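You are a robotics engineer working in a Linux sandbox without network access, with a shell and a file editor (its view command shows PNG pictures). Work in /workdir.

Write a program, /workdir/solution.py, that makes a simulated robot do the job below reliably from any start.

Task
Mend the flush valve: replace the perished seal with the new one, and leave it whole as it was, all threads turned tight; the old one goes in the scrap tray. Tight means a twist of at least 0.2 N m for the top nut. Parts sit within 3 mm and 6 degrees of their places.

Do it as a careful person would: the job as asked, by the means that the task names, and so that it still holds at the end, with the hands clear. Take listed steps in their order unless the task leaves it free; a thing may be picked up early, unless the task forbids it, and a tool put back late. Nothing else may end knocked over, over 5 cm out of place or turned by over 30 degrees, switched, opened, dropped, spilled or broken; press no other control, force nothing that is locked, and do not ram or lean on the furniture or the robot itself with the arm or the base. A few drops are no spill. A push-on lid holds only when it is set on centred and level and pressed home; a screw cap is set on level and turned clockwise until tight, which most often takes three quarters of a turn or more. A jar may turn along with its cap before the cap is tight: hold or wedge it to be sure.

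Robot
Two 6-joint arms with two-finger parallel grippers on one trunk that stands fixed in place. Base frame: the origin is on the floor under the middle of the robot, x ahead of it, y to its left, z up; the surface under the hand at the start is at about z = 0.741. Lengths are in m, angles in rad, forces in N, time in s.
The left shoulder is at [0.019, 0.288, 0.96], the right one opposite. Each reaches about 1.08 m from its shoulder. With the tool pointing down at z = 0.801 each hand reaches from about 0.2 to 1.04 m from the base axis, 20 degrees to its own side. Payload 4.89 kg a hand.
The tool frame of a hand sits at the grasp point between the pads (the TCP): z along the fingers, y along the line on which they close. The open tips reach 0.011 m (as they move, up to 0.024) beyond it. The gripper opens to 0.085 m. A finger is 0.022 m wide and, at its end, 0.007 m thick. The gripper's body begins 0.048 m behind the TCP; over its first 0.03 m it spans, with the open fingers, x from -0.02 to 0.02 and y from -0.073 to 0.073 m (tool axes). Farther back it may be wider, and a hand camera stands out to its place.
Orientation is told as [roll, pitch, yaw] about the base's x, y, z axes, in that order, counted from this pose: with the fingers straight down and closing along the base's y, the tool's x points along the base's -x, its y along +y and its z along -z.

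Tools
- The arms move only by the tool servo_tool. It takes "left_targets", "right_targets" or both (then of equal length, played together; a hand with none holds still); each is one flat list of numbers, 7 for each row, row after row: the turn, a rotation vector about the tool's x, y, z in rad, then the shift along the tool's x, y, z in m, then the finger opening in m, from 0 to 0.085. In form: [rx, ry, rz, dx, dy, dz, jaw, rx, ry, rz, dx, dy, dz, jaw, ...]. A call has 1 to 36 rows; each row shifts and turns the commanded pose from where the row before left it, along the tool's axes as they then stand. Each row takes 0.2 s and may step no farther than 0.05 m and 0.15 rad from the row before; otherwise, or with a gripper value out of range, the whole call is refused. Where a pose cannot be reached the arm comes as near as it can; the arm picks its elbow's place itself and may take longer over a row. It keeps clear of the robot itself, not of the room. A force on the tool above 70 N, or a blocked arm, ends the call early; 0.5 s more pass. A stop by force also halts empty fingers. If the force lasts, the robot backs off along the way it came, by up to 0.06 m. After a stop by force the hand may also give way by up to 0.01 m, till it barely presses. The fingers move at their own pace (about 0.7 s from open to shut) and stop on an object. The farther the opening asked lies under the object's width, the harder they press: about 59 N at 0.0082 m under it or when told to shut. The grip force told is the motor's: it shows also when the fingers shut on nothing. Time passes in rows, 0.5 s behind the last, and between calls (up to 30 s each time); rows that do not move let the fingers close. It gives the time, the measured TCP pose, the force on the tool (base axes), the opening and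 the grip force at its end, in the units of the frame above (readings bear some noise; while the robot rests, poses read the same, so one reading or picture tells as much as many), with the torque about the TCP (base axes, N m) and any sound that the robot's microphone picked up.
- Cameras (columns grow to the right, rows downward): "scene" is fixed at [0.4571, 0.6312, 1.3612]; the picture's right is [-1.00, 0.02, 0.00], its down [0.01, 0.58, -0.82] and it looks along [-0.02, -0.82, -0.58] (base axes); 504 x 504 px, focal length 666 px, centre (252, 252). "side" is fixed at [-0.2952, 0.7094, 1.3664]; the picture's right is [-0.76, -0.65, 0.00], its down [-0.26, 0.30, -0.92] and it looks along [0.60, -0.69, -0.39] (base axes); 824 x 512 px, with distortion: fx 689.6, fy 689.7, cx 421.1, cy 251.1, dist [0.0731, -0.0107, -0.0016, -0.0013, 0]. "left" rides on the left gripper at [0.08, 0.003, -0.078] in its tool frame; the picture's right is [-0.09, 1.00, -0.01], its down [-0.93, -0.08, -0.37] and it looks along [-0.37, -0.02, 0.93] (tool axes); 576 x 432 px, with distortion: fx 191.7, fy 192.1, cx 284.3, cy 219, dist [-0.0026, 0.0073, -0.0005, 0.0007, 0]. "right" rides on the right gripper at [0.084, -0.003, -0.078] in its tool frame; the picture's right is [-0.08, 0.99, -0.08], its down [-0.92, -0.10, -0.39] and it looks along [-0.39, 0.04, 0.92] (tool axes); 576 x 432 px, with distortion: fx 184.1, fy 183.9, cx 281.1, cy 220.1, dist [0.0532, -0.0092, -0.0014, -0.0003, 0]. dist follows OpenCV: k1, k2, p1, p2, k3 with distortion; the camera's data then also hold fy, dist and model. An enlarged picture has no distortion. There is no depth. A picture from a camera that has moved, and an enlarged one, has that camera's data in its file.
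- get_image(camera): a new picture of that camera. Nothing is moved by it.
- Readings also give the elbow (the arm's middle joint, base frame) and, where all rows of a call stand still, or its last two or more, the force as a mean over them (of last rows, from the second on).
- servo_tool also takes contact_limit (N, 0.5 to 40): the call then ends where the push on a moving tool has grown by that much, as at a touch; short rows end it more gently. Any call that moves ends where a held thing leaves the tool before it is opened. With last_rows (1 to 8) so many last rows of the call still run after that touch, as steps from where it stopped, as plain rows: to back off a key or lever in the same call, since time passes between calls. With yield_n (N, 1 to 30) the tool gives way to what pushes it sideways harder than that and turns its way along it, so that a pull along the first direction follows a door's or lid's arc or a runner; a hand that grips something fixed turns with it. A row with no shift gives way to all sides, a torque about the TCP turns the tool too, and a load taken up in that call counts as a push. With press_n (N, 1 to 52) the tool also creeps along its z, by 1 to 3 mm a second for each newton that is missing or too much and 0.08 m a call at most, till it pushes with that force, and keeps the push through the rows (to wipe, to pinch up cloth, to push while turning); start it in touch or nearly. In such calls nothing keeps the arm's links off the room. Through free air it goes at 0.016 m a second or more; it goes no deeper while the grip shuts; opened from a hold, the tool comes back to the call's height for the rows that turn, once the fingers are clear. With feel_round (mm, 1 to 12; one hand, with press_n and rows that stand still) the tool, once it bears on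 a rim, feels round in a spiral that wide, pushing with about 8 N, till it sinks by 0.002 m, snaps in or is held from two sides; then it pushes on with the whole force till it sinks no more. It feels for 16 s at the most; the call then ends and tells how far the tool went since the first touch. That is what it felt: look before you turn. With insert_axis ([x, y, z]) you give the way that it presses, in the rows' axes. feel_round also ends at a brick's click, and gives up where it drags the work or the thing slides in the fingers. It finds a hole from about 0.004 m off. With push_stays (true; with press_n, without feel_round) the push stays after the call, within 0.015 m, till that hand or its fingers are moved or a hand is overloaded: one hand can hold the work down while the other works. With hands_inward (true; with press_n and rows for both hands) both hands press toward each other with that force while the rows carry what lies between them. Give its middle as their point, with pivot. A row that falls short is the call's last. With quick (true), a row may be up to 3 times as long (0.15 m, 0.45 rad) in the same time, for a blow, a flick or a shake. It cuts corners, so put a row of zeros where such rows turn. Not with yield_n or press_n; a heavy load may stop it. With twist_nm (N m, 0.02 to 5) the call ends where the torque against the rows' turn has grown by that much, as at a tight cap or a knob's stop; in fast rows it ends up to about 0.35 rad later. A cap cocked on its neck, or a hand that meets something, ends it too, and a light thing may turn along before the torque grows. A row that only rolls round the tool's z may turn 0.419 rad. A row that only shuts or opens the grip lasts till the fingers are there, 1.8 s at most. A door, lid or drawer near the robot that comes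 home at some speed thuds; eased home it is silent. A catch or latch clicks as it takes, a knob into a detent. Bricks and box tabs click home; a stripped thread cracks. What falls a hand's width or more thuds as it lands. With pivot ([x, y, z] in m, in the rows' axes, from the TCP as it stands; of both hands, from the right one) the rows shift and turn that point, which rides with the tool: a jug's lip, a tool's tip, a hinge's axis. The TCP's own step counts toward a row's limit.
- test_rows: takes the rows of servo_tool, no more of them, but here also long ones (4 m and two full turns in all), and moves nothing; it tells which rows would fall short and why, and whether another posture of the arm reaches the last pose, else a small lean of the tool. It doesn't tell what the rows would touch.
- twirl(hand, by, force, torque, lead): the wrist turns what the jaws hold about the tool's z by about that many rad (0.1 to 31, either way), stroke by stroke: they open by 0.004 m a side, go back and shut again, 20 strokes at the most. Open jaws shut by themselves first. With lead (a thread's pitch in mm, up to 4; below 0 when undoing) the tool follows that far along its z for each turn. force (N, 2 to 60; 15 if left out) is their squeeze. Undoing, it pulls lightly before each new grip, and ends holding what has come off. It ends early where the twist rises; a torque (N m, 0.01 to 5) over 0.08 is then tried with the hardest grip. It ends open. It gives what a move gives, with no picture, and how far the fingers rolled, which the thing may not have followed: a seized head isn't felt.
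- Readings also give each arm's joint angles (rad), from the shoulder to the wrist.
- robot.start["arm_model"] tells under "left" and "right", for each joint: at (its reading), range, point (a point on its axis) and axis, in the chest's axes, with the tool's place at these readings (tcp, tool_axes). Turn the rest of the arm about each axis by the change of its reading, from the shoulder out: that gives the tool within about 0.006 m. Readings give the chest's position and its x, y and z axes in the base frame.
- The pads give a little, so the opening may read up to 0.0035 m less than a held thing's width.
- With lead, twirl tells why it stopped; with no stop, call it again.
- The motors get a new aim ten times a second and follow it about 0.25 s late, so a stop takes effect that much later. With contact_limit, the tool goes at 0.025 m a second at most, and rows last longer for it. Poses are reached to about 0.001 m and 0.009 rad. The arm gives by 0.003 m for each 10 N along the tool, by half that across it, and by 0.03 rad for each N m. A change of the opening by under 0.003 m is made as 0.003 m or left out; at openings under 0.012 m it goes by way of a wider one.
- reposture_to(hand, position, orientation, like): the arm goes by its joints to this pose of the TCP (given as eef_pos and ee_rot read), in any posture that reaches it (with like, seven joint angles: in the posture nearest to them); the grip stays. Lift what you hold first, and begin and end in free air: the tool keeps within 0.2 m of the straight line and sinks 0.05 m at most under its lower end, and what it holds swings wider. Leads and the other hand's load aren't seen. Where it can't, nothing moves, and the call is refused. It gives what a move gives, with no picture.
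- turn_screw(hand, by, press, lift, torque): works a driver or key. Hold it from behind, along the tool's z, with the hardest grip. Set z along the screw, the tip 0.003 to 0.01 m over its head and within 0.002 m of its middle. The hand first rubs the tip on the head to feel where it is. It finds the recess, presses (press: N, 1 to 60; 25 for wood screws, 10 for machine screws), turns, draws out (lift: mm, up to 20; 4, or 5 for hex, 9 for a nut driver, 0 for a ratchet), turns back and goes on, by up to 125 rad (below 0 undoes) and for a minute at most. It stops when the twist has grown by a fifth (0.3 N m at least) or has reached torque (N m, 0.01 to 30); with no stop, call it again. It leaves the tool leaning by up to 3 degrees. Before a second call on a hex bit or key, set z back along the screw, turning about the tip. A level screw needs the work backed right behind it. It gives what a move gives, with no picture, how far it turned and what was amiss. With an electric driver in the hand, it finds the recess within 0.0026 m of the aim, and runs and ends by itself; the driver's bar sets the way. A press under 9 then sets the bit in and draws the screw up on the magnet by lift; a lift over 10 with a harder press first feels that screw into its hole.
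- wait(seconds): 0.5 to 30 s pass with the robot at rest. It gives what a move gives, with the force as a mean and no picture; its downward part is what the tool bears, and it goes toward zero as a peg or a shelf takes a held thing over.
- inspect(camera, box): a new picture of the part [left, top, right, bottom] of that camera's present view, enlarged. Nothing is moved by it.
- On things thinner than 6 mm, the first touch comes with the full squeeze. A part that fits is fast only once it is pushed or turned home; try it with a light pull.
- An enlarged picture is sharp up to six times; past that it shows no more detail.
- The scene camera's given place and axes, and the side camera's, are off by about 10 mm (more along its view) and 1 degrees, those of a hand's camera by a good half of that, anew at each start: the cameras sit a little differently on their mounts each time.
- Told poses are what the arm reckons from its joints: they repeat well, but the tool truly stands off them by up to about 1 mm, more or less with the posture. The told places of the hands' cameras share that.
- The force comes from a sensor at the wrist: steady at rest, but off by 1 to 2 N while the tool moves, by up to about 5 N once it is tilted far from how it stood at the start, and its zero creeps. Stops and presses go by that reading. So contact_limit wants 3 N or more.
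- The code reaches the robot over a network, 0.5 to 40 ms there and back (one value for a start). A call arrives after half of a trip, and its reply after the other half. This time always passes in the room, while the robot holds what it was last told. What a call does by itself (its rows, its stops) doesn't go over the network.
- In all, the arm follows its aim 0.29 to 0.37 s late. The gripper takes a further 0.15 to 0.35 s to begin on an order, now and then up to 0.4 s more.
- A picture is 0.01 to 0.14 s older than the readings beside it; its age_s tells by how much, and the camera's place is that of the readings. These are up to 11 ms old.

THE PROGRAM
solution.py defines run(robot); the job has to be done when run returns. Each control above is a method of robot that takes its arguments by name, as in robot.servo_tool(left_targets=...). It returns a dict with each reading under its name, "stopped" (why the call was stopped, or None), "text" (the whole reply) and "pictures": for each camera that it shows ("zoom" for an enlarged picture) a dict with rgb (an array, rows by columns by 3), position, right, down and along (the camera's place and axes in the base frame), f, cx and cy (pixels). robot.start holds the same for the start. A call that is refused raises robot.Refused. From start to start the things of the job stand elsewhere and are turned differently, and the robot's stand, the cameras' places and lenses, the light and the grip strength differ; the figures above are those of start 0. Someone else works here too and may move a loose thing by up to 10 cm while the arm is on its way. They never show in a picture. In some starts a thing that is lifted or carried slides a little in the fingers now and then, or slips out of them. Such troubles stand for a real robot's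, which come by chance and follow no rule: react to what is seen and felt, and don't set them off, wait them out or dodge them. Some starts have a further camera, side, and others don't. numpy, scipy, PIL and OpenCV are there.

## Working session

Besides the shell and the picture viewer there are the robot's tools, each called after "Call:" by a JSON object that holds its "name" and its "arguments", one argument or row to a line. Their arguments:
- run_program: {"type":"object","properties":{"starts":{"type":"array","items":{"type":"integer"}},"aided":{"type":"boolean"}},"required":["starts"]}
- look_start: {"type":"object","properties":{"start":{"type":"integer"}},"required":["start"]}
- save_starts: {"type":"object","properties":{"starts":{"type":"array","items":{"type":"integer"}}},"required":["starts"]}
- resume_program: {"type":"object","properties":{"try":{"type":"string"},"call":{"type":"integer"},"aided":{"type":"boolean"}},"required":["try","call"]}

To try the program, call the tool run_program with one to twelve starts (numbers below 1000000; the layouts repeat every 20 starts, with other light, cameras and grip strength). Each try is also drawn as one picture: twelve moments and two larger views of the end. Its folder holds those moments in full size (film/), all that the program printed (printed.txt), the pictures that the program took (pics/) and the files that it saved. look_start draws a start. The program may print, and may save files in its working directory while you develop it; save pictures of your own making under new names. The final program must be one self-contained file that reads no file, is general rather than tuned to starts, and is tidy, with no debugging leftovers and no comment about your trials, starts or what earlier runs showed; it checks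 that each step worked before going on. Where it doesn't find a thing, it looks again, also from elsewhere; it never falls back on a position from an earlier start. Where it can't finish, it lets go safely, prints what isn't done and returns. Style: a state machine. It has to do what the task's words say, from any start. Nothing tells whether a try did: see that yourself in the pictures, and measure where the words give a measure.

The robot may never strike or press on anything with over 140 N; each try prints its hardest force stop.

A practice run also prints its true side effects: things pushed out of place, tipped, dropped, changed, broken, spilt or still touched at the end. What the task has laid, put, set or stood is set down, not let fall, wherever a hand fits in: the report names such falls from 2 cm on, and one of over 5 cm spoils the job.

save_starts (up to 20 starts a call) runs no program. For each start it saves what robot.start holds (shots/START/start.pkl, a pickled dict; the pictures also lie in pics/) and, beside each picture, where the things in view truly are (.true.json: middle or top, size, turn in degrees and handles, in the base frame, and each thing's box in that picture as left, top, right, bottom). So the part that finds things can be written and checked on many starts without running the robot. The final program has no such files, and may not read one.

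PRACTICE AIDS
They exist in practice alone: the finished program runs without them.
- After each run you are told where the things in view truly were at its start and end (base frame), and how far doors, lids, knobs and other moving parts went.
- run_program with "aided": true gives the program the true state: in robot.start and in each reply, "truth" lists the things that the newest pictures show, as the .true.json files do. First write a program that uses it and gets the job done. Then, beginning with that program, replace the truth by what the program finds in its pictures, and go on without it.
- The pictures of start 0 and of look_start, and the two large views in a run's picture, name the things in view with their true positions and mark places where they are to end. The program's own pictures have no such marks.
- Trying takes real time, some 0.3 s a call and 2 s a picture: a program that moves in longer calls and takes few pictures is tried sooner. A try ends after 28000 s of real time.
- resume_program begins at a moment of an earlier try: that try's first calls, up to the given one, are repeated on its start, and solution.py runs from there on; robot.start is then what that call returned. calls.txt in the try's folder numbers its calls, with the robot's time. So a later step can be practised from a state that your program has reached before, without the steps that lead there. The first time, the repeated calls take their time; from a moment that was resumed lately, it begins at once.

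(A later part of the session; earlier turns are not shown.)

```bash
cd /workdir; sed -n 1,480p src/c_job.py
```

```text
# ---------------------------------------------------------------- the bench

@dataclass(frozen=True)
class Kind:
    """How a part is made and how it is held. Heights count from its foot."""
    colour: str
    patch: float            # height of the middle of what has that colour
    radius: float
    height: float
    seat: float             # how far its foot lies over the valve's foot
    width: float            # where the fingers grip it
    opening: float          # of the jaws on their way to it
    lean: float             # of the hand
    hold: float             # height of the held point
    depth: tuple            # where that point lies in the tool's frame

    @property
    def hover(self):
        """How far over their hold the fingers are clear of it."""
        return max(0.04, self.height - self.hold + 0.035)


SEAL = Kind("blue", 0.005, 0.028, 0.006, 0.022, 0.055, 0.072, 0.58, 0.003, (0.002, 0, 0.013))
KINDS = {
    "nut": Kind("red", 0.011, 0.015, 0.018, 0.118, 0.0295, 0.045, 0.0, 0.003, (0, 0, 0.0237)),
    "housing": Kind("plain", 0.06, 0.037, 0.11, 0.008, 0.074, WIDE, 0.3, 0.08, (0, 0, 0)),
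    "tube": Kind("green", 0.053, 0.025, 0.068, 0.028, 0.022, 0.045, 0.3, 0.058, (0, 0, 0.012)),
    "old seal": replace(SEAL, colour="plain"),
    "new seal": SEAL,
}
FLAT_SEAL = replace(SEAL, lean=0.0, depth=(0, 0, 0.016))
BY_FLOAT = replace(KINDS["tube"], width=0.05, opening=0.07, hold=0.014, depth=(0, 0, 0.015))
TIPPING_LEAN = 0.58                 # of the hand that takes a fallen part to stand it up
SCREWING_LEAN = 0.12                # the most at which the wrist can turn the nut
LEEWAY = 0.011                      # that the hand keeps from other things where it can
ROD_TOP, ROD_WIDTH = 0.128, 0.008
PITCH = 1.25 * MM / (2 * np.pi)     # of the thread, per radian
TRAY_FLOOR = 0.004
BOARD_FRONT, BOARD_SIDE = 0.19, 0.29    # how far the board reaches from the valve
STROKE = 5.2                        # of the wrist, in rad
TIGHT = 0.35                        # N m, with a margin over the 0.2 N m asked for

# Headings in rad, inward from the board's x axis: for handling and from the side.
HANDY, SIDEWAYS = 0.7, 1.45

# Wished places on the board, ahead of the valve and to its left: for parts to wait, and for
# each hand to stand a part up.
PARKING = {"nut": (-0.12, -0.13), "housing": (-0.14, 0.0), "tube": (-0.135, 0.16)}
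OPEN_GROUND = {"left": (-0.06, 0.18), "right": (-0.12, 0.0)}

# Where a hand waits: ahead of the valve and out to its own side.
STANDBY_SITES = (-0.1, 0.3), (0.06, 0.33), (-0.13, 0.37)

# Looks that calibrate a camera: heading, lean, distance back from the valve, height over it.
CALIBRATION_LOOKS = [(0.5, 0.58, 0.03, 0.2), (1.2, 0.6, 0.14, 0.21), (1.6, 0.5, 0.03, 0.2),
                     (2.1, 0.0, 0.03, 0.2), (-0.7, 0.0, 0.03, 0.2), (0.0, 0.4, 0.07, 0.23)]


def kind_of(part):
    """How a part is held as it lies: a fallen tube by its float, if that covers its stem."""
    return BY_FLOAT if part.slide > 0.005 and part.tilt > FALLEN else KINDS[part.name]


def postures(view, part, spot, ground):
    """The ways a part may stand, lie or stand on its head where a view shows its colour."""
    kind, standing = KINDS[part.name], replace(part.upright(), slide=0.0)
    standing = standing.moved(spot - standing.at(kind.patch))
    tilt = 0.55 if "seal" in part.name else np.pi / 2
    raised = view.cast(view.project(spot), ground + part.scale * kind.radius * np.sin(tilt))
    guesses = [standing, *(standing.moved(raised - spot, fall, spot) for fall in ring(tilt, 8))]
    if part.name in ("housing", "tube"):
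        capsized = replace(standing.capsized(kind.height), slide=FLOAT_PLAY * (part.name == "tube"))
        guesses += [capsized, *(capsized.moved(0, fall, spot) for fall in ring(0.7, 8))]
    return guesses


class Bench:
    """What is known of the things on the board, and the skills to look at and handle them."""

    def __init__(self, robot):
        self.left, self.right = self.hands = Hand(robot, "left"), Hand(robot, "right")
        self.base = None            # the valve's plate; its axes are those of the board
        self.parts = {}             # where each part was last seen or left
        self.tray = None
        self.board_view = None
        self.at_rod = False         # whether the left fingers are round the rod
        self.setbacks = 0           # in the present step
        self.blocked = []           # headings at which the fingers did not get round a part
        self.snags = []             # spots over which a load met something on its way down

    # -- places

    def site(self, x, y, z=0.0):
        return self.base.foot + self.base.axes @ [x, y, z]

    def heading(self, hand, inward):
        return self.base.yaw - hand.sign * inward

    def headings(self, hand, inward):
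        """Headings that suit a hand, from the one asked for outward."""
        angles = sorted(inward + np.arange(-16, 17) * 0.2, key=lambda angle: abs(angle - inward))
        span = 2.35 if self.blocked else 1.75
        return [self.heading(hand, angle) for angle in angles if abs(angle) < span]

    def seated(self, name):
        return replace(self.base, name=name, foot=self.base.at(KINDS[name].seat))

    @property
    def rod_top(self):
        return self.base.at(ROD_TOP)

    def on_rod(self, body):
        return apart(body.foot, self.base.foot) < 0.01 and body.foot[2] < self.rod_top[2] + 0.002

    def overhang(self, points):
        """How far points lie beyond the board's front or sides."""
        ahead, aside, _ = ((points - self.base.foot) @ self.base.axes / self.base.scale).T
        return np.maximum(-ahead - BOARD_FRONT, np.abs(aside) - BOARD_SIDE)

    def stance(self, hand, target, inward, lean, back, height):
        """A pose that faces a target from some way back, at a height over the board."""
        heading = self.heading(hand, inward)
        point = at_height(target, self.base.foot[2] + height) - back * bearing(heading)
        return Pose(point, attitude(heading, lean))

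    def watch_post(self, hand):
        """The pose from which a hand watches the valve and leaves room for the other one."""
        poses = [self.stance(hand, self.base.foot, inward, 0.62, 0.15, 0.19)
                 for inward in np.arange(np.pi / 2 - HANDY, 1.6, 0.05)]
        return next(filter(hand.at_ease, poses), poses[-1])

    def grasp(self, body, heading, extra_lean=0.0):
        """The pose that holds a part. A seal without room under it is taken from above."""
        kind = KINDS[body.name]
        low = body.foot[2] < self.base.foot[2] + 0.007
        if "seal" in body.name and not self.on_rod(body) and (low or self.setbacks):
            kind = FLAT_SEAL
        axes = turn(turn_between(UP, body.axis)) @ attitude(heading, kind.lean + extra_lean)
        return Pose(body.at(kind.hold) - axes @ kind.depth, axes)

    def grasps(self, hand, body, inward):
        """Poses that hold a part; first come handy ones whose jaws close on the level."""
        kind, headings = kind_of(body), self.headings(hand, inward)
        if body.name == "old seal" and self.on_rod(body):
            headings = self.headings(hand, SIDEWAYS)[:3]    # both hands fit only face to face
        if body.tilt < FALLEN:
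            capped = body.name == "housing" and self.on_rod(self.parts["nut"])
            leans = (0.0,) if "seal" in body.name else (0.55,) if capped else (0.0, 0.35)
            poses = [self.grasp(body, heading, lean) for lean in leans for heading in headings]
            return sorted(poses, key=lambda pose: max(abs(pose.axes[2, 1]), 0.12))
        if body.lying:
            footward, hold = angle_of(-body.axis), max(kind.hold, kind.height / 2)
            ways = [] if kind is BY_FLOAT else [(footward, TIPPING_LEAN)]
            ways += [(footward, 0.0), (footward + np.pi, 0.0)]
        else:
            hold = min(kind.height - kind.hold, kind.height / 2, 0.025)
            ways = sorted([(heading, TIPPING_LEAN) for heading in headings],
                          key=lambda way: max(abs(attitude(*way)[:, 1] @ body.axis), 0.12))
        waist = body.at(kind.hold + body.slide if kind is BY_FLOAT else hold)
        depth = kind.depth[2] - 0.003
        return [Pose(waist - depth * attitude(*way)[:, 2], attitude(*way)) for way in ways]

    def parts_but(self, name):
        return [part for part in self.parts.values()
                if part.name != name and not self.holder_of(part.name)]

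    @staticmethod
    def room_between(name, place, part):
        return apart(place, part.underside) - KINDS[name].radius - KINDS[part.name].radius

    def obstacles(self, but):
        """Middle of the top and radius of each thing, but for one part."""
        things = [(self.base.at(0.136), 0.015), (self.base.at(0.022), 0.025),
                  (self.base.at(0.008), 0.07)]
        things += [(part.at(KINDS[part.name].height), KINDS[part.name].radius)
                   for part in self.parts_but(but)]
        if self.tray is not None:
            things.append((self.tray + 0.025 * UP, 0.07))
        return things

    def clearance(self, pose, name, place):
        """How far the hand, as a few balls, keeps from all but a part and what is at its place."""
        half = KINDS[name].opening / 2
        finger = ((half, 0.01, 0.014), (0.025 + half / 2, -0.025, 0.02),
                  (0.043 + half / 4, -0.055, 0.022))
        balls = np.array([[0.08, 0, -0.078, 0.025], [0, 0, -0.1, 0.04], [0, 0, -0.17, 0.055]]
                         + [[0, side * y, z, size] for side in (-1, 1) for y, z, size in finger])
        middles = pose.place(balls[:, :3])
        return min((np.maximum(apart(middles, top) - radius, middles[:, 2] - top[2])
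                    - balls[:, 3]).min()
                   for top, radius in self.obstacles(name) if apart(top, place) > 0.5 * radius)

    def best_pose(self, hand, name, place, poses):
        """Of some poses for handling a part at a place, an early one that is clear and in reach."""
        leeway = LEEWAY + 1.5 * MM * (self.setbacks % 4)
        lack = np.array([max(0.0, leeway - self.clearance(pose, name, place)) for pose in poses])
        costs = np.arange(len(poses)) + (lack / (1.3 * MM)) ** 2
        for heading in self.blocked:
            costs += [100 * (abs(wrap(pose.heading - heading, np.pi)) < 0.5) for pose in poses]
        for index in np.argsort(costs):
            if hand.reaches(*self.route(hand, poses[index])):
                return poses[index]
        raise OutOfReach(f"the {hand.side} hand does not reach the place of the {name}")

    def delivery(self, hand, place, headings):
        """The best pose for resting the load on a place."""
        poses = [hand.bringing(place, heading) for heading in headings]
        return self.best_pose(hand, hand.load.name, place, poses)

    def bare_spot(self, name, wish):
        """A place on the bare board, near a wished one, with room for a part."""
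        radius, view = KINDS[name].radius, self.board_view.blurred()
        spots = grid(self.base.place(np.array([*wish, 0])), 0.25, 0.01)
        pixels = view.project(spots[:, None] + np.vstack([ring(radius / 2), ring(radius + 0.008)]))
        cluttered = np.where(view.holds(pixels), np.maximum(*foreign(view.sample(pixels))), 0.5)
        cost = apart(spots, spots.mean(0)) + 0.3 * cluttered.mean(1)
        for top, size in self.obstacles(name):
            cost += 5 * np.maximum(0, size + radius + 0.02 - apart(spots, top))
        for part in self.parts_but(name):
            cost += 300 * np.maximum(0, 0.07 - self.room_between(name, spots, part)) ** 2
        for snag in self.snags:
            cost += 5 * np.maximum(0, radius + 0.02 - apart(spots, snag))
        cost += 5 * np.maximum(0, (spots - spots.mean(0)) @ self.base.axes[:, 0])
        cost += 10 * np.maximum(0, self.overhang(spots) + radius + 0.012)
        cost += 2 * np.maximum(0, np.abs(apart(spots, self.left.shoulder) - 0.59) - 0.17)
        return spots[cost.argmin()]

    # -- moving

    def holder_of(self, name):
        return next((hand for hand in self.hands if hand.load and hand.load.name == name), None)

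    def other(self, hand):
        return self.right if hand is self.left else self.left

    def route(self, hand, goal):
        """The way to a goal, over everything that stands on the board."""
        here = hand.aim
        if apart(here.point, goal.point) < 0.006 and np.abs(here.axes - goal.axes).max() < 0.1:
            return [goal]
        droop = np.linalg.norm(hand.load.foot) if hand.load else 0.0
        cruise = self.rod_top[2] + max(0.055, droop + 0.018)
        return [Pose(at_height(pose.point, cruise), pose.axes)
                for pose in (here, goal) if pose.point[2] < cruise - 0.002] + [goal]

    def travel(self, hand, goal, warily=False):
        """Go to a goal; warily, the last stretch ends at a touch."""
        *way, _ = self.route(hand, goal)
        if warily:
            hand.move(*way)
            if hand.follow(hand.path([goal], 0.005), contact_limit=4):
                raise Setback(f"the {hand.side} hand met something on its way down")
            way = []
        hand.move(*way, goal, step=0.02 if hand.load else 0.04, rest=2)
        if np.linalg.norm(hand.pose.point - goal.point) > 0.015:
            raise Setback(f"the {hand.side} hand did not get where it was sent")

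    def stand_by(self, hand, busy=None):
        """Take a hand out of the way of work at the valve, or at another place."""
        busy = self.base.foot if busy is None else busy
        goals = [self.stance(hand, self.site(x, y * hand.sign), HANDY, 0.3, 0.0, 0.27)
                 for x, y in STANDBY_SITES]
        for goal in sorted(goals, key=lambda goal: -min(apart(goal.point, busy), 0.2)):
            if np.linalg.norm(hand.aim.point - goal.point) < 0.02:
                return
            if hand.reaches(*self.route(hand, goal)):
                break
        hand.move(*self.route(hand, goal))

    def watch(self, hand):
        self.travel(hand, self.watch_post(hand))

    def make_room(self, hand, place=None):
        self.stand_by(self.other(hand), place)

    # -- looking

    def view_of(self, hand, body, slack):
        view = hand.look(body.clouds(), slack + 0.006)
        view.screens = [finger for each in self.hands if apart(each.pose.point, body.foot) < 0.1
                        for finger in each.fingers_before(view, body.foot)]
        return view

    def both_views(self, body):
        return [self.view_of(hand, body, 0.01) for hand in self.hands]

    def fit(self, view, guess, slack):
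        """Match a part within some slack of a guess, by the plainest pose that will do."""
        middle, swing = guess.at(KINDS[guess.name].height / 2), 30 * slack
        found = match([view], [guess], AXES * slack, [swing * UP] * int(guess.tilt > 0.1), middle)
        if guess.name == "tube" and guess.lying and slack > 0.005 and 0.35 < found.support < 0.8:
            found = with_float_slid(view, found)
        if abs(np.sin(2 * guess.tilt)) > 0.5 and found.support > 0.4:
            found = match([view], found.bodies, AXES * 0.005, 0.15 * found.body.axes.T[:2], middle)
        if found.support < 0.7:
            tilts = swing * guess.axes.T[:2]
            tilted = match([view], [guess], AXES * slack, tilts, middle, rounds=4)
            if tilted.support > max(0.6, found.support + 0.15):
                found = tilted
        mounted, under = self.on_rod(found.body), found.body.underside
        ground = self.seated(guess.name).foot[2] if mounted else self.base.foot[2]
        if under[2] < ground + 0.0025 and not (mounted and guess.name == "nut"):
            resting = found.body.moved(view.cast(view.project(under), ground) - under)
            resting = match([view], [resting], LEVEL * 0.004)
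            if resting.support > found.support - 0.2 or under[2] < ground - 0.018:
                found = resting
        if guess.name == "old seal":
            holed = mounted or shows_hole(view, found.body, SEAL.height)
            found.support *= holed and shows_brown(view, found.body)
        return found

    def detailed(self, view, body):
        """A matched part, put right by what its outline does not tell."""
        if body.name == "nut" and not self.on_rod(body):
            return right_way_round(view, body, 0.018, 0.0)
        if body.name == "housing" and body.tilt > FALLEN:
            return right_way_round(view, body, 0.096, 0.11)
        return self.centred([view], body)

    def recognise(self, hand, guess, slack=0.012):
        """The part as it lies within some slack of a guess, or None."""
        view = self.view_of(hand, guess, slack)
        found = self.fit(view, guess, slack)
        if found.support < (0.6 if slack > 0.005 else 0.4):
            return None
        return self.detailed(view, found.body)

    @staticmethod
    def centred(views, body):
        """The body itself, or the tube's own middle: the float lies loose round it."""
        if body.name != "tube":
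            return body
        bare = replace(body, name="bare tube")
        return replace(match(views, [bare], LEVEL * 0.003, rounds=2).body, name="tube")

    def lookouts(self, hand, target):
        """Take the hand to one place after another from which it sees round a target."""
        for look in ((HANDY, 0.2, 0.01, 0.23), (1.5, 0.2, 0.06, 0.28), (0.0, 0.2, 0.04, 0.28),
                     (HANDY, 0.3, 0.15, 0.35)):
            pose = self.stance(hand, target, *look)
            if hand.reaches(*self.route(hand, pose)):
                self.travel(hand, pose)
                yield hand.look()

    def leads(self, view, last):
        """For each place where a wide view hints at a lost part, the ways it may lie there."""
        name, kind, seat = last.name, KINDS[last.name], self.seated(last.name)
        if apart(last.foot, seat.foot) < 0.05:
            top = min(last.foot[2], self.rod_top[2])
            heights = np.linspace(top, max(seat.foot[2], top - 0.045), 4)
            on_rod = [replace(seat, foot=at_height(seat.foot, z)) for z in heights]
            yield on_rod if "seal" in name else [seat]
        points = grid(self.base.at(kind.patch), 0.42, 0.004)
        if kind.colour == "plain":
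            view.screens = clouds_of([*self.parts_but(name), self.seated("new seal")])
        if name == "housing":
            view.screens.append(self.tray + ring(0.075) + 0.012 * UP)
        points = points[view.shows(points) & ((points - seat.foot) @ seat.axes[:, 0] < 0.13)]
        if not len(points):
            return
        if name == "old seal":
            scores = roundness(view, points, 1.2 * kind.radius)
        else:
            scores = patchiness(view, points, kind.colour, kind.width / 2)
        for spot in best_spots(points, scores, 0.02, 4):
            yield postures(view, last, spot, self.base.foot[2])

    def oddity(self, body):
        """What speaks against a match: it is tilted, hangs in the air or sinks into the board."""
        height = body.underside[2] - self.base.foot[2]
        aloft = height > 0.009 and not self.on_rod(body) and "seal" not in body.name
        sunk = height < -0.007 and self.overhang(body.underside) < 0
        return 0.05 * (body.tilt > 0.001) + 0.12 * aloft + 0.25 * sunk

    def search(self, first, last):
        """Find a part that is not where it was last seen, with one hand first."""
        best, part, valve = 0.62, None, self.base.foot
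        for hand, target in ((first, last.foot), (self.other(first), valve), (first, valve)):
            self.make_room(hand, target)
            for wide in self.lookouts(hand, target):
                for guesses in self.leads(wide, last):
                    view = hand.look(clouds_of(guesses), 0.026)
                    for guess in guesses:
                        found = self.fit(view, guess, 0.02)
                        merit = found.support - self.oddity(found.body)
                        if merit > best:
                            best, part = merit, self.detailed(view, found.body)
                    if best > 0.72:
                        return part
        if not part:
            raise Setback(f"the {last.name} is nowhere to be seen")
        return part

    def find_tray(self, hand):
        known = [] if self.tray is None else [self.tray]
        for target in known + [self.site(0, -0.2), self.site(0, 0.2)]:
            for view in self.lookouts(hand, target):
                found = see_tray(view, target)
                if found is not None and apart(found, self.base.foot) > 0.09:
                    self.tray = found
                    return
        raise Setback("the scrap tray is nowhere to be seen")

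    def review_load(self, hand, views):
        """Measure anew how the load lies in the fingers."""
        pose, body = hand.pose, hand.held
        x, y, z = pose.axes.T
        pivot = body.at(KINDS[body.name].hold)
        for slack in (0.004, 0.014):
            found = match(views, [body], [slack * x, 0.002 * y, slack * z],
                          [20 * slack * y, 0.03 * bearing(pose.heading)], pivot)
            if found.support > 0.75:
                break
        if found.support < 0.5:
            raise Setback(f"the {body.name} does not show in the fingers")
        hand.held = self.centred(views, found.body)

    def check_base(self, hand):
        """See that the bare base still sits flat between its battens, and just where."""
        bodies = [self.base, replace(self.base, name="rod")]
        view = hand.look(clouds_of(bodies))
        found = match([view], bodies, AXES * 0.003, LEVEL * 0.03)
        if found.support < 0.6 or found.body.tilt > 0.04:
            raise Setback("the valve's base does not sit flat in its place")

    # -- handling

    def approach(self, hand, name, inward=HANDY):
        """Bring the open fingers round a part, looking again on the way."""
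        for _ in range(4):
            part = self.parts[name]
            hover, hand.jaw = KINDS[name].hover, kind_of(part).opening
            self.make_room(hand, part.foot)
            pose = self.best_pose(hand, name, part.foot, self.grasps(hand, part, inward))
            cramped = self.clearance(pose, name, part.foot) < LEEWAY
            self.travel(hand, pose.raised(hover), warily=cramped)
            seen = self.recognise(hand, part)
            self.parts[name] = seen or self.search(hand, part)
            if seen and seen.axis @ part.axis > 0.98 and kind_of(seen) is kind_of(part):
                break
        else:
            self.blocked.append(pose.heading)
            raise Setback(f"the {name} does not show from close by")
        goal = pose.following(part, seen)
        hand.settle(goal.raised(hover))
        if hand.feel(-hover * UP) and hand.pose.point[2] > goal.point[2] + 0.003:
            self.blocked.append(goal.heading)
            raise Setback(f"the fingers met something on their way to the {name}")
        self.blocked.clear()
        seen = self.recognise(hand, seen, 0.005)
        self.parts[name] = seen or self.parts[name]
        if not seen or seen.axis @ part.axis < 0.9:
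            raise Setback(f"the {name} does not lie between the fingers as it should")
        hand.settle(pose.following(part, seen))

    def clear_round(self, name):
        """Move taller parts away from one that they crowd."""
        for other in ("housing", "tube"):
            part = self.parts[other]
            if (KINDS[other].height > KINDS[name].height and not self.on_rod(part)
                    and self.room_between(name, self.parts[name].underside, part) < 0.045):
                self.pick(self.left, other)
                self.set_down(self.left, self.bare_spot(other, PARKING[other]))

    def take(self, hand, name, inward):
        """Grip a part with a hand or, if that does not reach, with the other. Tells which."""
        if self.setbacks:
            self.clear_round(name)
        try:
            self.approach(hand, name, inward)
        except OutOfReach:
            hand = self.other(hand)
            self.approach(hand, name, inward)
        hand.shut(kind_of(self.parts[name]).width * self.base.scale)
        hand.held = self.parts[name]
        return hand

    def pick(self, hand, name, inward=HANDY):
```

```bash
cd /workdir; sed -n 480,1068p src/c_job.py
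```

```text
    def pick(self, hand, name, inward=HANDY):
        """Take a part. One that lies far off or has fallen over is first stood on open ground."""
        for _ in range(5):
            taker = self.holder_of(name) or self.take(hand, name, inward)
            lean = taker.upright_lean
            workable = abs(lean) < SCREWING_LEAN if name == "nut" else -0.7 < lean < MAX_LEAN
            if taker is hand and workable:
                return
            if self.on_rod(taker.held):
                self.leave(taker, taker.held)
                break
            spot = self.bare_spot(name, OPEN_GROUND[taker.side])
            if kind_of(taker.held) is BY_FLOAT:
                self.home_float(taker, spot)
            self.set_down(taker, spot, SIDEWAYS if -1.9 < lean < -MAX_LEAN else -SIDEWAYS)
        raise Setback(f"the {hand.side} hand does not get the {name} upright")

    def home_float(self, hand, spot):
        """Tip a tube that is held by its float flange up, so that it slides home."""
        lean = hand.upright_lean - np.copysign(2.7, hand.upright_lean)
        poses = [Pose(spot + 0.2 * UP, attitude(heading, lean))
                 for heading in self.headings(hand, np.copysign(SIDEWAYS, lean))]
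        self.make_room(hand, spot)
        self.travel(hand, self.best_pose(hand, "tube", spot, poses))
        hand.load = replace(hand.load, foot=hand.load.at(hand.load.slide), slide=0.0)

    def lift_off(self, hand):
        """Raise the load straight up until it clears the rod."""
        hand.lift(max(0.0, self.rod_top[2] + 0.018 - hand.held.foot[2]), step=0.012)

    def set_down(self, hand, spot, inward=HANDY):
        """Lower the load onto a spot until it, or the fingers, touch, and let go.

        A touch that comes too early is only accepted after other tries have failed.
        """
        self.make_room(hand, spot)
        pose = self.delivery(hand, spot, self.headings(hand, inward))
        self.travel(hand, pose.raised(0.045))
        self.review_load(hand, [self.view_of(hand, hand.held, 0.012)])
        self.travel(hand, hand.bringing(spot + 0.04 * UP, pose.heading))
        touched = hand.feel(-0.046 * UP)
        part = hand.held if hand.held.tilt > FALLEN else hand.held.upright()
        tips = hand.pose.place(np.array([[x, 0, tip_reach(hand.gap)] for x in (-0.011, 0.011)]))
        early = min(part.underside[2], *tips[:, 2]) > spot[2] + 0.007
        if not touched or early and self.setbacks < 2:
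            self.snags.append(spot)
            raise Setback(f"the {part.name} did not come down on its spot")
        self.leave(hand, part.moved((spot - part.underside) * UP))

    def leave(self, hand, body):
        """Let go of a part that now stands, and rise until the fingers clear it."""
        self.parts[body.name] = body
        hand.let_go(hand.gap + 0.012)
        hand.lift(KINDS[body.name].hover, step=0.02)

    def offer(self, heading=None):
        """Hold the left hand's load upright just over the rod, as both cameras see it."""
        hand, post = self.left, self.watch_post(self.right)
        if apart(hand.held.foot, self.base.foot) > 0.01:
            self.make_room(hand)
        if heading is None:
            skew = 0.9 if hand.load.name == "nut" else 0.0      # or a finger would hide it
            across = self.heading(hand, 0) - post.heading + np.pi / 2 + skew
            seat = self.seated(hand.load.name).foot
            heading = self.delivery(hand, seat, self.headings(hand, across)[:9]).heading
        self.travel(hand, hand.bringing(self.rod_top + 0.018 * UP, heading))
        self.travel(self.right, post)
        nudge = MM * bearing(self.setbacks) * (self.setbacks in (2, 4, 6))
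        for _ in range(4):
            views = [hand.look(clouds_of([hand.held, self.base])),
                     self.right.look([*hand.held.clouds(), self.rod_top], 0.02)]
            for view in views:
                view.screens = hand.fingers_before(view, hand.held.foot)
            self.review_load(hand, views)
            self.track_base(views)
            before = hand.held
            hand.settle(hand.bringing(self.rod_top + 0.008 * UP + nudge, heading))
            if apart(before.foot, self.rod_top) < 0.003 and before.tilt < 0.04:
                return
        raise Setback(f"the {hand.load.name} does not line up with the rod")

    def track_base(self, views):
        """The base has some play between its battens, so its rod is looked for each time."""
        load = self.left.held
        stack = filter(self.on_rod, self.parts_but(load.name))
        plate = match(views, [self.base], LEVEL * 0.003, screens=clouds_of([load, *stack])).body
        rod = replace(plate, name="rod end")
        rod = match(views, [rod], LEVEL * 0.0015, screens=load.clouds(), spacing=0.7 * MM).body
        self.base = replace(self.base, foot=rod.foot)

    def straighten(self, hand):
        """Bring a load that is on the rod in line with it."""
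        on_axis = at_height(self.rod_top, hand.held.foot[2])
        hand.move(hand.bringing(on_axis, hand.pose.heading), step=0.002, rest=2)

    def lower_over_rod(self, hand):
        """Lower the load to its seat and let go; where it catches, try again close by."""
        seat = self.seated(hand.load.name)
        start, home = hand.pose, seat.foot[2] + 0.0022
        for offset in np.vstack([np.zeros(3), ring(1.4 * MM, 6), ring(2.8 * MM, 10)]):
            if offset.any():
                hand.lift(0.003)
                hand.settle(Pose(at_height(start.point + offset, hand.pose.point[2]), start.axes))
            hand.feel((seat.foot[2] - 0.005 - hand.held.foot[2]) * UP, force=6)
            if hand.held.foot[2] > home and not offset.any():
                self.review_load(hand, self.both_views(hand.held))
            if hand.held.foot[2] < home:
                self.leave(hand, hand.held.upright())
                return
        raise Setback(f"the {seat.name} does not go down to its seat")

    def slide_seal(self, hand, height, holder=None):
        """Slide the held seal along the rod, which it hugs, until its foot is at a height."""
        sliding, sense = False, np.sign(height - hand.held.foot[2])
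        for _ in range(14):
            before = hand.held.foot[2]
            way = sense * (height - before)
            if way < 0.002:
                return
            if abs(hand.push) > 58:
                break
            if holder:
                holder.press(np.clip(8 - hand.push, 25, 58))
            stride = way - 0.005 if sliding else min(0.008, (64 - abs(hand.push)) * GIVE)
            stride = min(way, max(stride, 0.003))
            hand.lift(sense * stride, step=0.006)
            sliding = abs(hand.held.foot[2] - before) > 0.6 * stride
        raise Setback(f"the {hand.load.name} does not slide along the rod")

    def hold_rod(self, height):
        """Grip the rod from the side with the left hand's fingertips."""
        hand = self.left
        heading = self.heading(hand, SIDEWAYS)
        axes = attitude(heading, 0.85)
        pose = Pose(at_height(self.base.foot, height) - 0.021 * axes[:, 2], axes)
        before = pose.shifted(-0.045 * bearing(heading))
        hand.jaw = 0.022
        self.travel(hand, before)
        hand.settle(before)
        self.at_rod = True
        if hand.feel(pose.point - before.point, force=6):
            raise Setback("the fingers met something on their way to the rod")
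        hand.settle(pose)
        hand.shut(ROD_WIDTH * self.base.scale)

    def release_rod(self):
        hand = self.left
        if hand.grips():
            hand.press(0)
        hand.let_go(0.017)
        hand.move(hand.aim.shifted(-0.045 * bearing(hand.aim.heading)), step=0.02)
        self.at_rod = False

    def nut_lifts_off(self, hand):
        """Raise the gripped nut a little; if the valve hangs on it, put it down again."""
        start, housing = hand.aim, self.seated("housing")
        for _ in range(3):
            hand.lift(0.003)
            if hand.push < -1.0:
                break
        else:
            view = self.view_of(hand, housing, 0.012)
            found = match([view], [housing], AXES * [0.002, 0.002, 0.011])
            if found.body.foot[2] < housing.foot[2] + 0.004:
                return True
        hand.move(start, step=0.004)
        return False

    def reach_nut(self):
        """Bring the left fingers round the nut. Tells whether it sits on the rod."""
        hand = self.left
        self.approach(hand, "nut", self.heading(hand, 0) - hand.neutral(self.base.foot))
        return self.on_rod(self.parts["nut"]) and self.parts["nut"].tilt < FALLEN

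    def regrip_nut(self, hand, roll):
        """Open, roll the wrist to this far clockwise of its middle and grip the nut again."""
        nut = self.seated("nut")
        nut = nut.moved(max(0.0, self.parts["nut"].foot[2] - nut.foot[2]) * UP)
        heading = hand.neutral(nut.foot) - roll
        hand.let_go(0.04)
        hand.roll(wrap(hand.aim.heading - hand.neutral(nut.foot)) + roll, hand.aim.point)
        hand.settle(self.grasp(nut, heading))
        hand.shut(KINDS["nut"].width * nut.scale)

    def turn_nut(self, hand, angle, **limit):
        """Turn the gripped nut clockwise along its thread. Tells whether the limit ended it."""
        middle = hand.neutral(self.base.foot)
        before = wrap(hand.pose.heading - middle)
        axis = hand.aim.place(hand.load.foot) if hand.load else hand.aim.point
        stopped = hand.roll(angle, axis, -PITCH * angle, **limit)
        turned = before - wrap(hand.pose.heading - middle)
        self.parts["nut"] = self.parts["nut"].moved(-PITCH * turned * UP)
        return stopped


# ---------------------------------------------------------------- the job

class State(Enum):
    """The steps of the job in their order; each has a method of its name."""
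    FIND_VALVE = "find the valve"
    MEASURE_VALVE = "measure the valve"
    SURVEY_BOARD = "find the new seal and the scrap tray"
    UNSCREW_NUT = "unscrew the nut"
    PARK_NUT = "set the nut aside"
    PARK_HOUSING = "take off the housing"
    PARK_TUBE = "take off the tube and the float"
    PULL_SEAL = "pull off the old seal"
    SCRAP_SEAL = "put the old seal in the scrap tray"
    START_SEAL = "start the new seal on the rod"
    SEAT_SEAL = "push the new seal home"
    FIT_TUBE = "put back the tube and the float"
    FIT_HOUSING = "put back the housing"
    START_NUT = "start the nut on its thread"
    SEAT_HOUSING = "see that the housing is still seated"
    ALIGN_HOUSING = "turn the housing as it was"
    TIGHTEN_NUT = "tighten the nut"
    INSPECT_VALVE = "see that the nut came tight on its seat"
    INSPECT_TRAY = "see that the old seal is still in the scrap tray"
    DONE = "done"

    @property
    def remainder(self):
        """This state and those after it."""
        states = list(State)
        return states[states.index(self):]

    @property
    def essential(self):
        """Tell whether the later steps build on this one."""
        return self not in (State.SCRAP_SEAL, State.SEAT_HOUSING, State.ALIGN_HOUSING)


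class Job(Bench):
    """The state machine: a state that meets a setback is tried again from a safe pose."""

    ATTEMPTS, RESTARTS = 9, 2

    def __init__(self, robot):
        super().__init__(robot)
        self.refused = robot.Refused
        self.first_yaws = {}        # how each part was turned in the whole valve
        self.restarts = 0           # of the nut on its thread

    def run(self):
        state, skipped = State.FIND_VALVE, []
        while state is not State.DONE:
            following = self.attempt(state)
            if not following:
                self.give_up()
                if state.essential:
                    break
                skipped.append(state)
            state = following or state.remainder[1]
        undone = skipped + state.remainder[:-1]
        if undone:
            print("Not done: " + "; ".join(step.value for step in undone))
        else:
            print("The valve is mended and the old seal is in the scrap tray.")

    def attempt(self, state):
        """The state that follows, by default the next in order; None if all tries fail."""
        self.setbacks = 0
        while self.setbacks < self.ATTEMPTS:
            try:
                if self.setbacks:
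                    self.recover()
                return getattr(self, state.name.lower())() or state.remainder[1]
            except (Setback, self.refused) as setback:
                print(f"Setback while trying to {state.value}: {setback}")
                self.setbacks += 1
        return None

    def recover(self):
        """Take the strain off, draw empty hands back and look for what has left the fingers."""
        lost = []
        for hand in reversed(self.hands):
            load, hand.load = hand.load, None
            hand.follow([hand.aim], rest=3)
            hand.load = load
            if load and not hand.grips():
                lost.append((hand, load.name))
                self.parts[load.name] = hand.held.upright()
                hand.let_go(KINDS[load.name].opening)
            if hand.load and self.on_rod(hand.held):
                hand.press(0)
        if self.at_rod:
            self.release_rod()
        for hand in self.hands:
            if self.base and not hand.load:
                hand.let_go(hand.gap + 0.012 if hand.grips() else hand.jaw)
                hand.aim = hand.pose
                self.stand_by(hand)
        for hand, name in lost:
            self.parts[name] = self.search(hand, self.parts[name])

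    def give_up(self):
        """Set down what is held and take the hands clear, as far as that goes."""
        for hand in self.hands:
            with suppress(Setback, self.refused):
                self.recover()
                if hand.load and not self.on_rod(hand.held):
                    self.set_down(hand, self.bare_spot(hand.load.name, OPEN_GROUND[hand.side]))
            if hand.load:
                with suppress(Setback, self.refused):
                    hand.feel((self.base.foot[2] - 0.02 - hand.held.foot[2]) * UP)
                with suppress(Setback, self.refused):
                    self.leave(hand, hand.held)
        with suppress(Setback, self.refused):
            self.recover()

    # -- finding

    def find_valve(self):
        for point in (None, (0.45, 0.15), (0.65, 0.15), (0.35, 0.3)):
            for hand in self.hands:
                view = hand.first_view
                if point:
                    place = np.array([point[0], point[1] * hand.sign, TABLE_Z + 0.36])
                    hand.move(Pose(place, attitude(-0.5 * hand.sign, 0.2)), rest=2)
                    view = hand.look()
                for spot in valve_spots(view)[:2]:
                    close = hand.look([spot, spot + 0.14 * UP], 0.09)
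                    plate = see_valve(close, spot)
                    if plate:
                        foot = close.cast(close.project(plate.foot), spot[2])
                        self.base = replace(plate.upright(), foot=foot)
                        return
        raise Setback("the valve is nowhere to be seen")

    def measure_valve(self):
        """Look at the valve from several sides; that gives its size and the cameras' errors."""
        sightings = {hand: self.sightings_of(hand) for hand in reversed(self.hands)}
        results = calibrate([sightings[hand] for hand in self.hands])
        (base, mount_error), (other, _) = results
        if np.linalg.norm(base.foot - other.foot) > 0.006 or abs(base.scale - 1) > 0.15:
            raise Setback("the two cameras disagree about the valve")
        views = [view.corrected(mount_error) for view, _ in sightings[self.left]]
        self.base = base
        for hand, (plate, mount_error) in zip(self.hands, results):
            hand.mount_error, hand.bias = mount_error, base.foot - plate.foot
            hand.aim = hand.pose
        self.parts = {name: self.seated(name) for name in KINDS if name != "new seal"}
        self.parts["nut"] = match(views, [self.parts["nut"]], [0.005 * UP]).body
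        self.parts["housing"] = see_pillars(views, self.parts["housing"])
        self.first_yaws = {name: part.yaw for name, part in self.parts.items()}

    def sightings_of(self, hand):
        self.make_room(hand)
        sights, foot = [], self.base.foot
        for look in CALIBRATION_LOOKS:
            pose = self.stance(hand, foot, *look)
            wrist = pose.place(-WRIST_LINKS[1] * UP)
            excess = max(0.0, apart(wrist, hand.shoulder) - 0.84)
            pose = pose.shifted(excess * bearing(angle_of(hand.shoulder - wrist)))
            if len(sights) < 5 and hand.reaches(pose):
                self.travel(hand, pose)
                if not sights:
                    hand.balance(foot + ring(0.085, 24))
                view = hand.look([foot + ring(0.065), foot + ring(0.03) + 0.13 * UP], 0.025)
                plate = see_valve(view, foot)
                if plate:
                    sights.append((view, plate))
        if len(sights) < 4:
            raise Setback(f"the {hand.side} camera does not show the valve well")
        return sights

    def survey_board(self):
        self.stand_by(self.left)
        self.find_tray(self.right)
        self.stand_by(self.right)
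        self.board_view = self.left.look()
        guess = replace(self.base, name="new seal", foot=2 * self.base.foot - self.tray)
        self.parts["new seal"] = self.search(self.left, guess)

    # -- stripping

    def unscrew_nut(self):
        hand = self.left
        if not hand.load and not self.reach_nut():
            return
        for _ in range(14):
            self.regrip_nut(hand, STROKE / 2)
            self.turn_nut(hand, -STROKE)
            hand.held = self.parts["nut"]
            if self.nut_lifts_off(hand):
                return
        raise Setback("the nut does not come off")

    def park(self, name):
        hand = self.left
        self.pick(hand, name)
        self.lift_off(hand)
        if name == "nut":
            hand.roll(wrap(hand.aim.heading - hand.neutral(hand.aim.point)), hand.aim.point)
        self.set_down(hand, self.bare_spot(name, PARKING[name]))
        part = self.parts[name]
        self.parts[name] = self.recognise(hand, part) or self.search(hand, part)

    def park_nut(self):
        self.park("nut")

    def park_housing(self):
        self.park("housing")

    def park_tube(self):
        self.park("tube")

    def pull_seal(self):
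        """The base lies loose, so the left hand holds the rod: over the seal, then under it."""
        hand, top = self.right, self.rod_top[2]
        self.pick(hand, "old seal", SIDEWAYS)
        for hold, height in ((top - 0.012, top - 0.034),
                             (self.seated("old seal").foot[2] + 0.014, top + 0.02)):
            if self.on_rod(hand.held) and hand.held.foot[2] < height - 0.004:
                self.hold_rod(hold)
                self.slide_seal(hand, height, holder=self.left)
                hand.press(0)
                self.release_rod()
        self.watch(self.left)
        self.check_base(self.left)

    def scrap_seal(self):
        hand = self.right
        self.make_room(hand)
        if hand.load or not self.seal_in_tray():
            self.pick(hand, "old seal")
            self.find_tray(hand)
            self.set_down(hand, self.tray + TRAY_FLOOR * UP)
            if not self.seal_in_tray():
                raise Setback("the old seal does not lie in the tray")

    def seal_in_tray(self):
        hand, seal = self.right, self.parts["old seal"]
        self.find_tray(hand)
        seal = self.parts["old seal"] = self.recognise(hand, seal, 0.02) or self.search(hand, seal)
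        return apart(seal.foot, self.tray) < 0.045

    # -- building up

    def is_seated(self, name):
        """See with both cameras whether a part sits in its place."""
        for hand in self.hands:
            self.watch(hand)
        views = self.both_views(self.parts[name])
        found = match(views, [self.parts[name]], AXES * [0.006, 0.006, 0.008], LEVEL * 0.05)
        if found.support < 0.5:
            raise Setback(f"the {name} does not show near its place")
        self.parts[name] = self.centred(views, found.body).upright()
        off = np.abs(self.parts[name].foot - self.seated(name).foot)
        return found.body.tilt < 0.07 and all(off < [0.004, 0.004, 0.0025])

    def check_seated(self, name):
        if not self.is_seated(name):
            raise Setback(f"the {name} does not sit in its place")

    def start_seal(self):
        """Start the seal on the rod; unless the grip will clear the rod all the way, let go."""
        hand = self.left
        self.pick(hand, "new seal")
        if self.on_rod(hand.held):
            self.straighten(hand)
        else:
            self.offer()
            hand.tare += hand.push
            hand.feel(-0.012 * UP)
        self.slide_seal(hand, self.rod_top[2] - 0.025)
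        slid = np.linalg.norm(hand.load.at(SEAL.hold) - SEAL.depth)
        if slid > 0.003 or abs(hand.pose.lean - SEAL.lean) > 0.1:
            hand.press(0)
            self.leave(hand, hand.held.upright())

    def seat_seal(self):
        hand = self.left
        self.pick(hand, "new seal")
        self.slide_seal(hand, self.seated("new seal").foot[2] + 0.002)
        hand.feel(-0.012 * UP, force=10)
        hand.press(0)
        self.leave(hand, hand.held.upright())
        self.check_seated("new seal")

    def turned(self, part):
        return wrap(part.yaw - self.first_yaws[part.name])

    def put_back(self, name):
        """Put a part over the rod turned as it was, or else by whole quarter turns more."""
        hand, handy = self.left, self.heading(self.left, HANDY)
        self.pick(hand, name, HANDY - self.turned(self.parts[name]))
        self.lift_off(hand)
        swing = wrap(hand.pose.heading - self.turned(hand.held) - handy)
        self.offer(handy + (swing if abs(swing) < 1.0 else wrap(swing, np.pi / 2)))
        self.lower_over_rod(hand)
        self.check_seated(name)

    def fit_tube(self):
        self.put_back("tube")

    def fit_housing(self):
        self.put_back("housing")

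    def start_nut(self):
        """Turn the nut backwards under a light push, so that it settles, and then forwards."""
        hand = self.left
        self.pick(hand, "nut")
        if not self.on_rod(hand.held) or self.nut_lifts_off(hand):
            self.lift_off(hand)
            self.offer()
            if abs(hand.upright_lean) > SCREWING_LEAN:
                raise Setback("the nut has turned in the fingers")
            self.make_room(hand)
            ahead = wrap(hand.aim.heading - hand.neutral(self.base.foot)) + STROKE / 2
            hand.roll(ahead, hand.aim.place(hand.load.foot))
            hand.tare += hand.push
            if not hand.feel(-0.016 * UP):
                raise Setback("the nut did not meet the rod")
            hand.lift(-0.0015)
            hand.roll(-STROKE, hand.aim.place(hand.load.foot), rest=2)
            for _ in range(2):
                hand.lift((hand.push - 4) * GIVE)
            self.turn_nut(hand, STROKE, twist_nm=0.15)
            if self.nut_lifts_off(hand):
                raise Setback("the nut did not take the thread")
        self.leave(hand, hand.held.upright())

    def seat_housing(self):
        """As the nut takes the thread, it can jolt the housing up onto its locating ring."""
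        hand = self.left
        if hand.load or not self.is_seated("housing"):
            self.pick(hand, "housing")
            self.watch(self.right)
            self.review_load(hand, self.both_views(hand.held))
            self.straighten(hand)
            self.lower_over_rod(hand)
            self.check_seated("housing")

    def align_housing(self):
        """Turn the housing under the loose nut until its pillars stand as they did."""
        hand, seat = self.left, self.seated("housing")
        pose = self.best_pose(hand, "housing", seat.foot, [
            Pose(seat.at(0.098), attitude(heading, 0)) for heading in self.headings(hand, HANDY)])
        for _ in range(4):
            self.travel(hand, pose.raised(0.07))
            self.watch(self.right)
            housing = see_pillars([self.view_of(self.right, seat, 0.004)], seat)
            error = wrap(self.turned(housing), np.pi / 2)
            if abs(error) < 0.045:
                return
            hand.set_jaw(WIDE)
            hand.settle(pose.raised(0.03))
            if hand.feel(-0.03 * UP):
                raise Setback("the fingers met something on their way to the housing")
            hand.settle(pose)
            hand.shut(KINDS["housing"].width * seat.scale)
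            hand.roll(error, hand.aim.point, rest=1, twist_nm=0.2)
            hand.let_go(WIDE)
            hand.lift(0.07, step=0.02)
        raise Setback("the housing does not turn as it should")

    def tighten_nut(self):
        hand = self.left
        if not self.reach_nut():
            raise Setback("the nut is not on the rod")
        for _ in range(14):
            self.regrip_nut(hand, -STROKE / 2)
            slack = hand.twist
            if self.turn_nut(hand, STROKE - 0.3, twist_nm=0.1):
                for _ in range(10):
                    self.turn_nut(hand, 0.05, rest=1)
                    if hand.twist - slack > TIGHT:
                        self.leave(hand, self.seated("nut"))
                        return
        raise Setback("the nut does not come tight")

    def inspect_valve(self):
        """A nut that came tight short of its seat is taken off and started anew."""
        if not self.left.load and self.is_seated("nut"):
            return State.INSPECT_TRAY
        if self.restarts == self.RESTARTS:
            raise Setback("the nut does not sit in its place")
        self.unscrew_nut()
        self.restarts += 1
        return State.START_NUT

    def inspect_tray(self):
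        self.scrap_seal()
        self.stand_by(self.right)


def run(robot):
    Job(robot).run()
```

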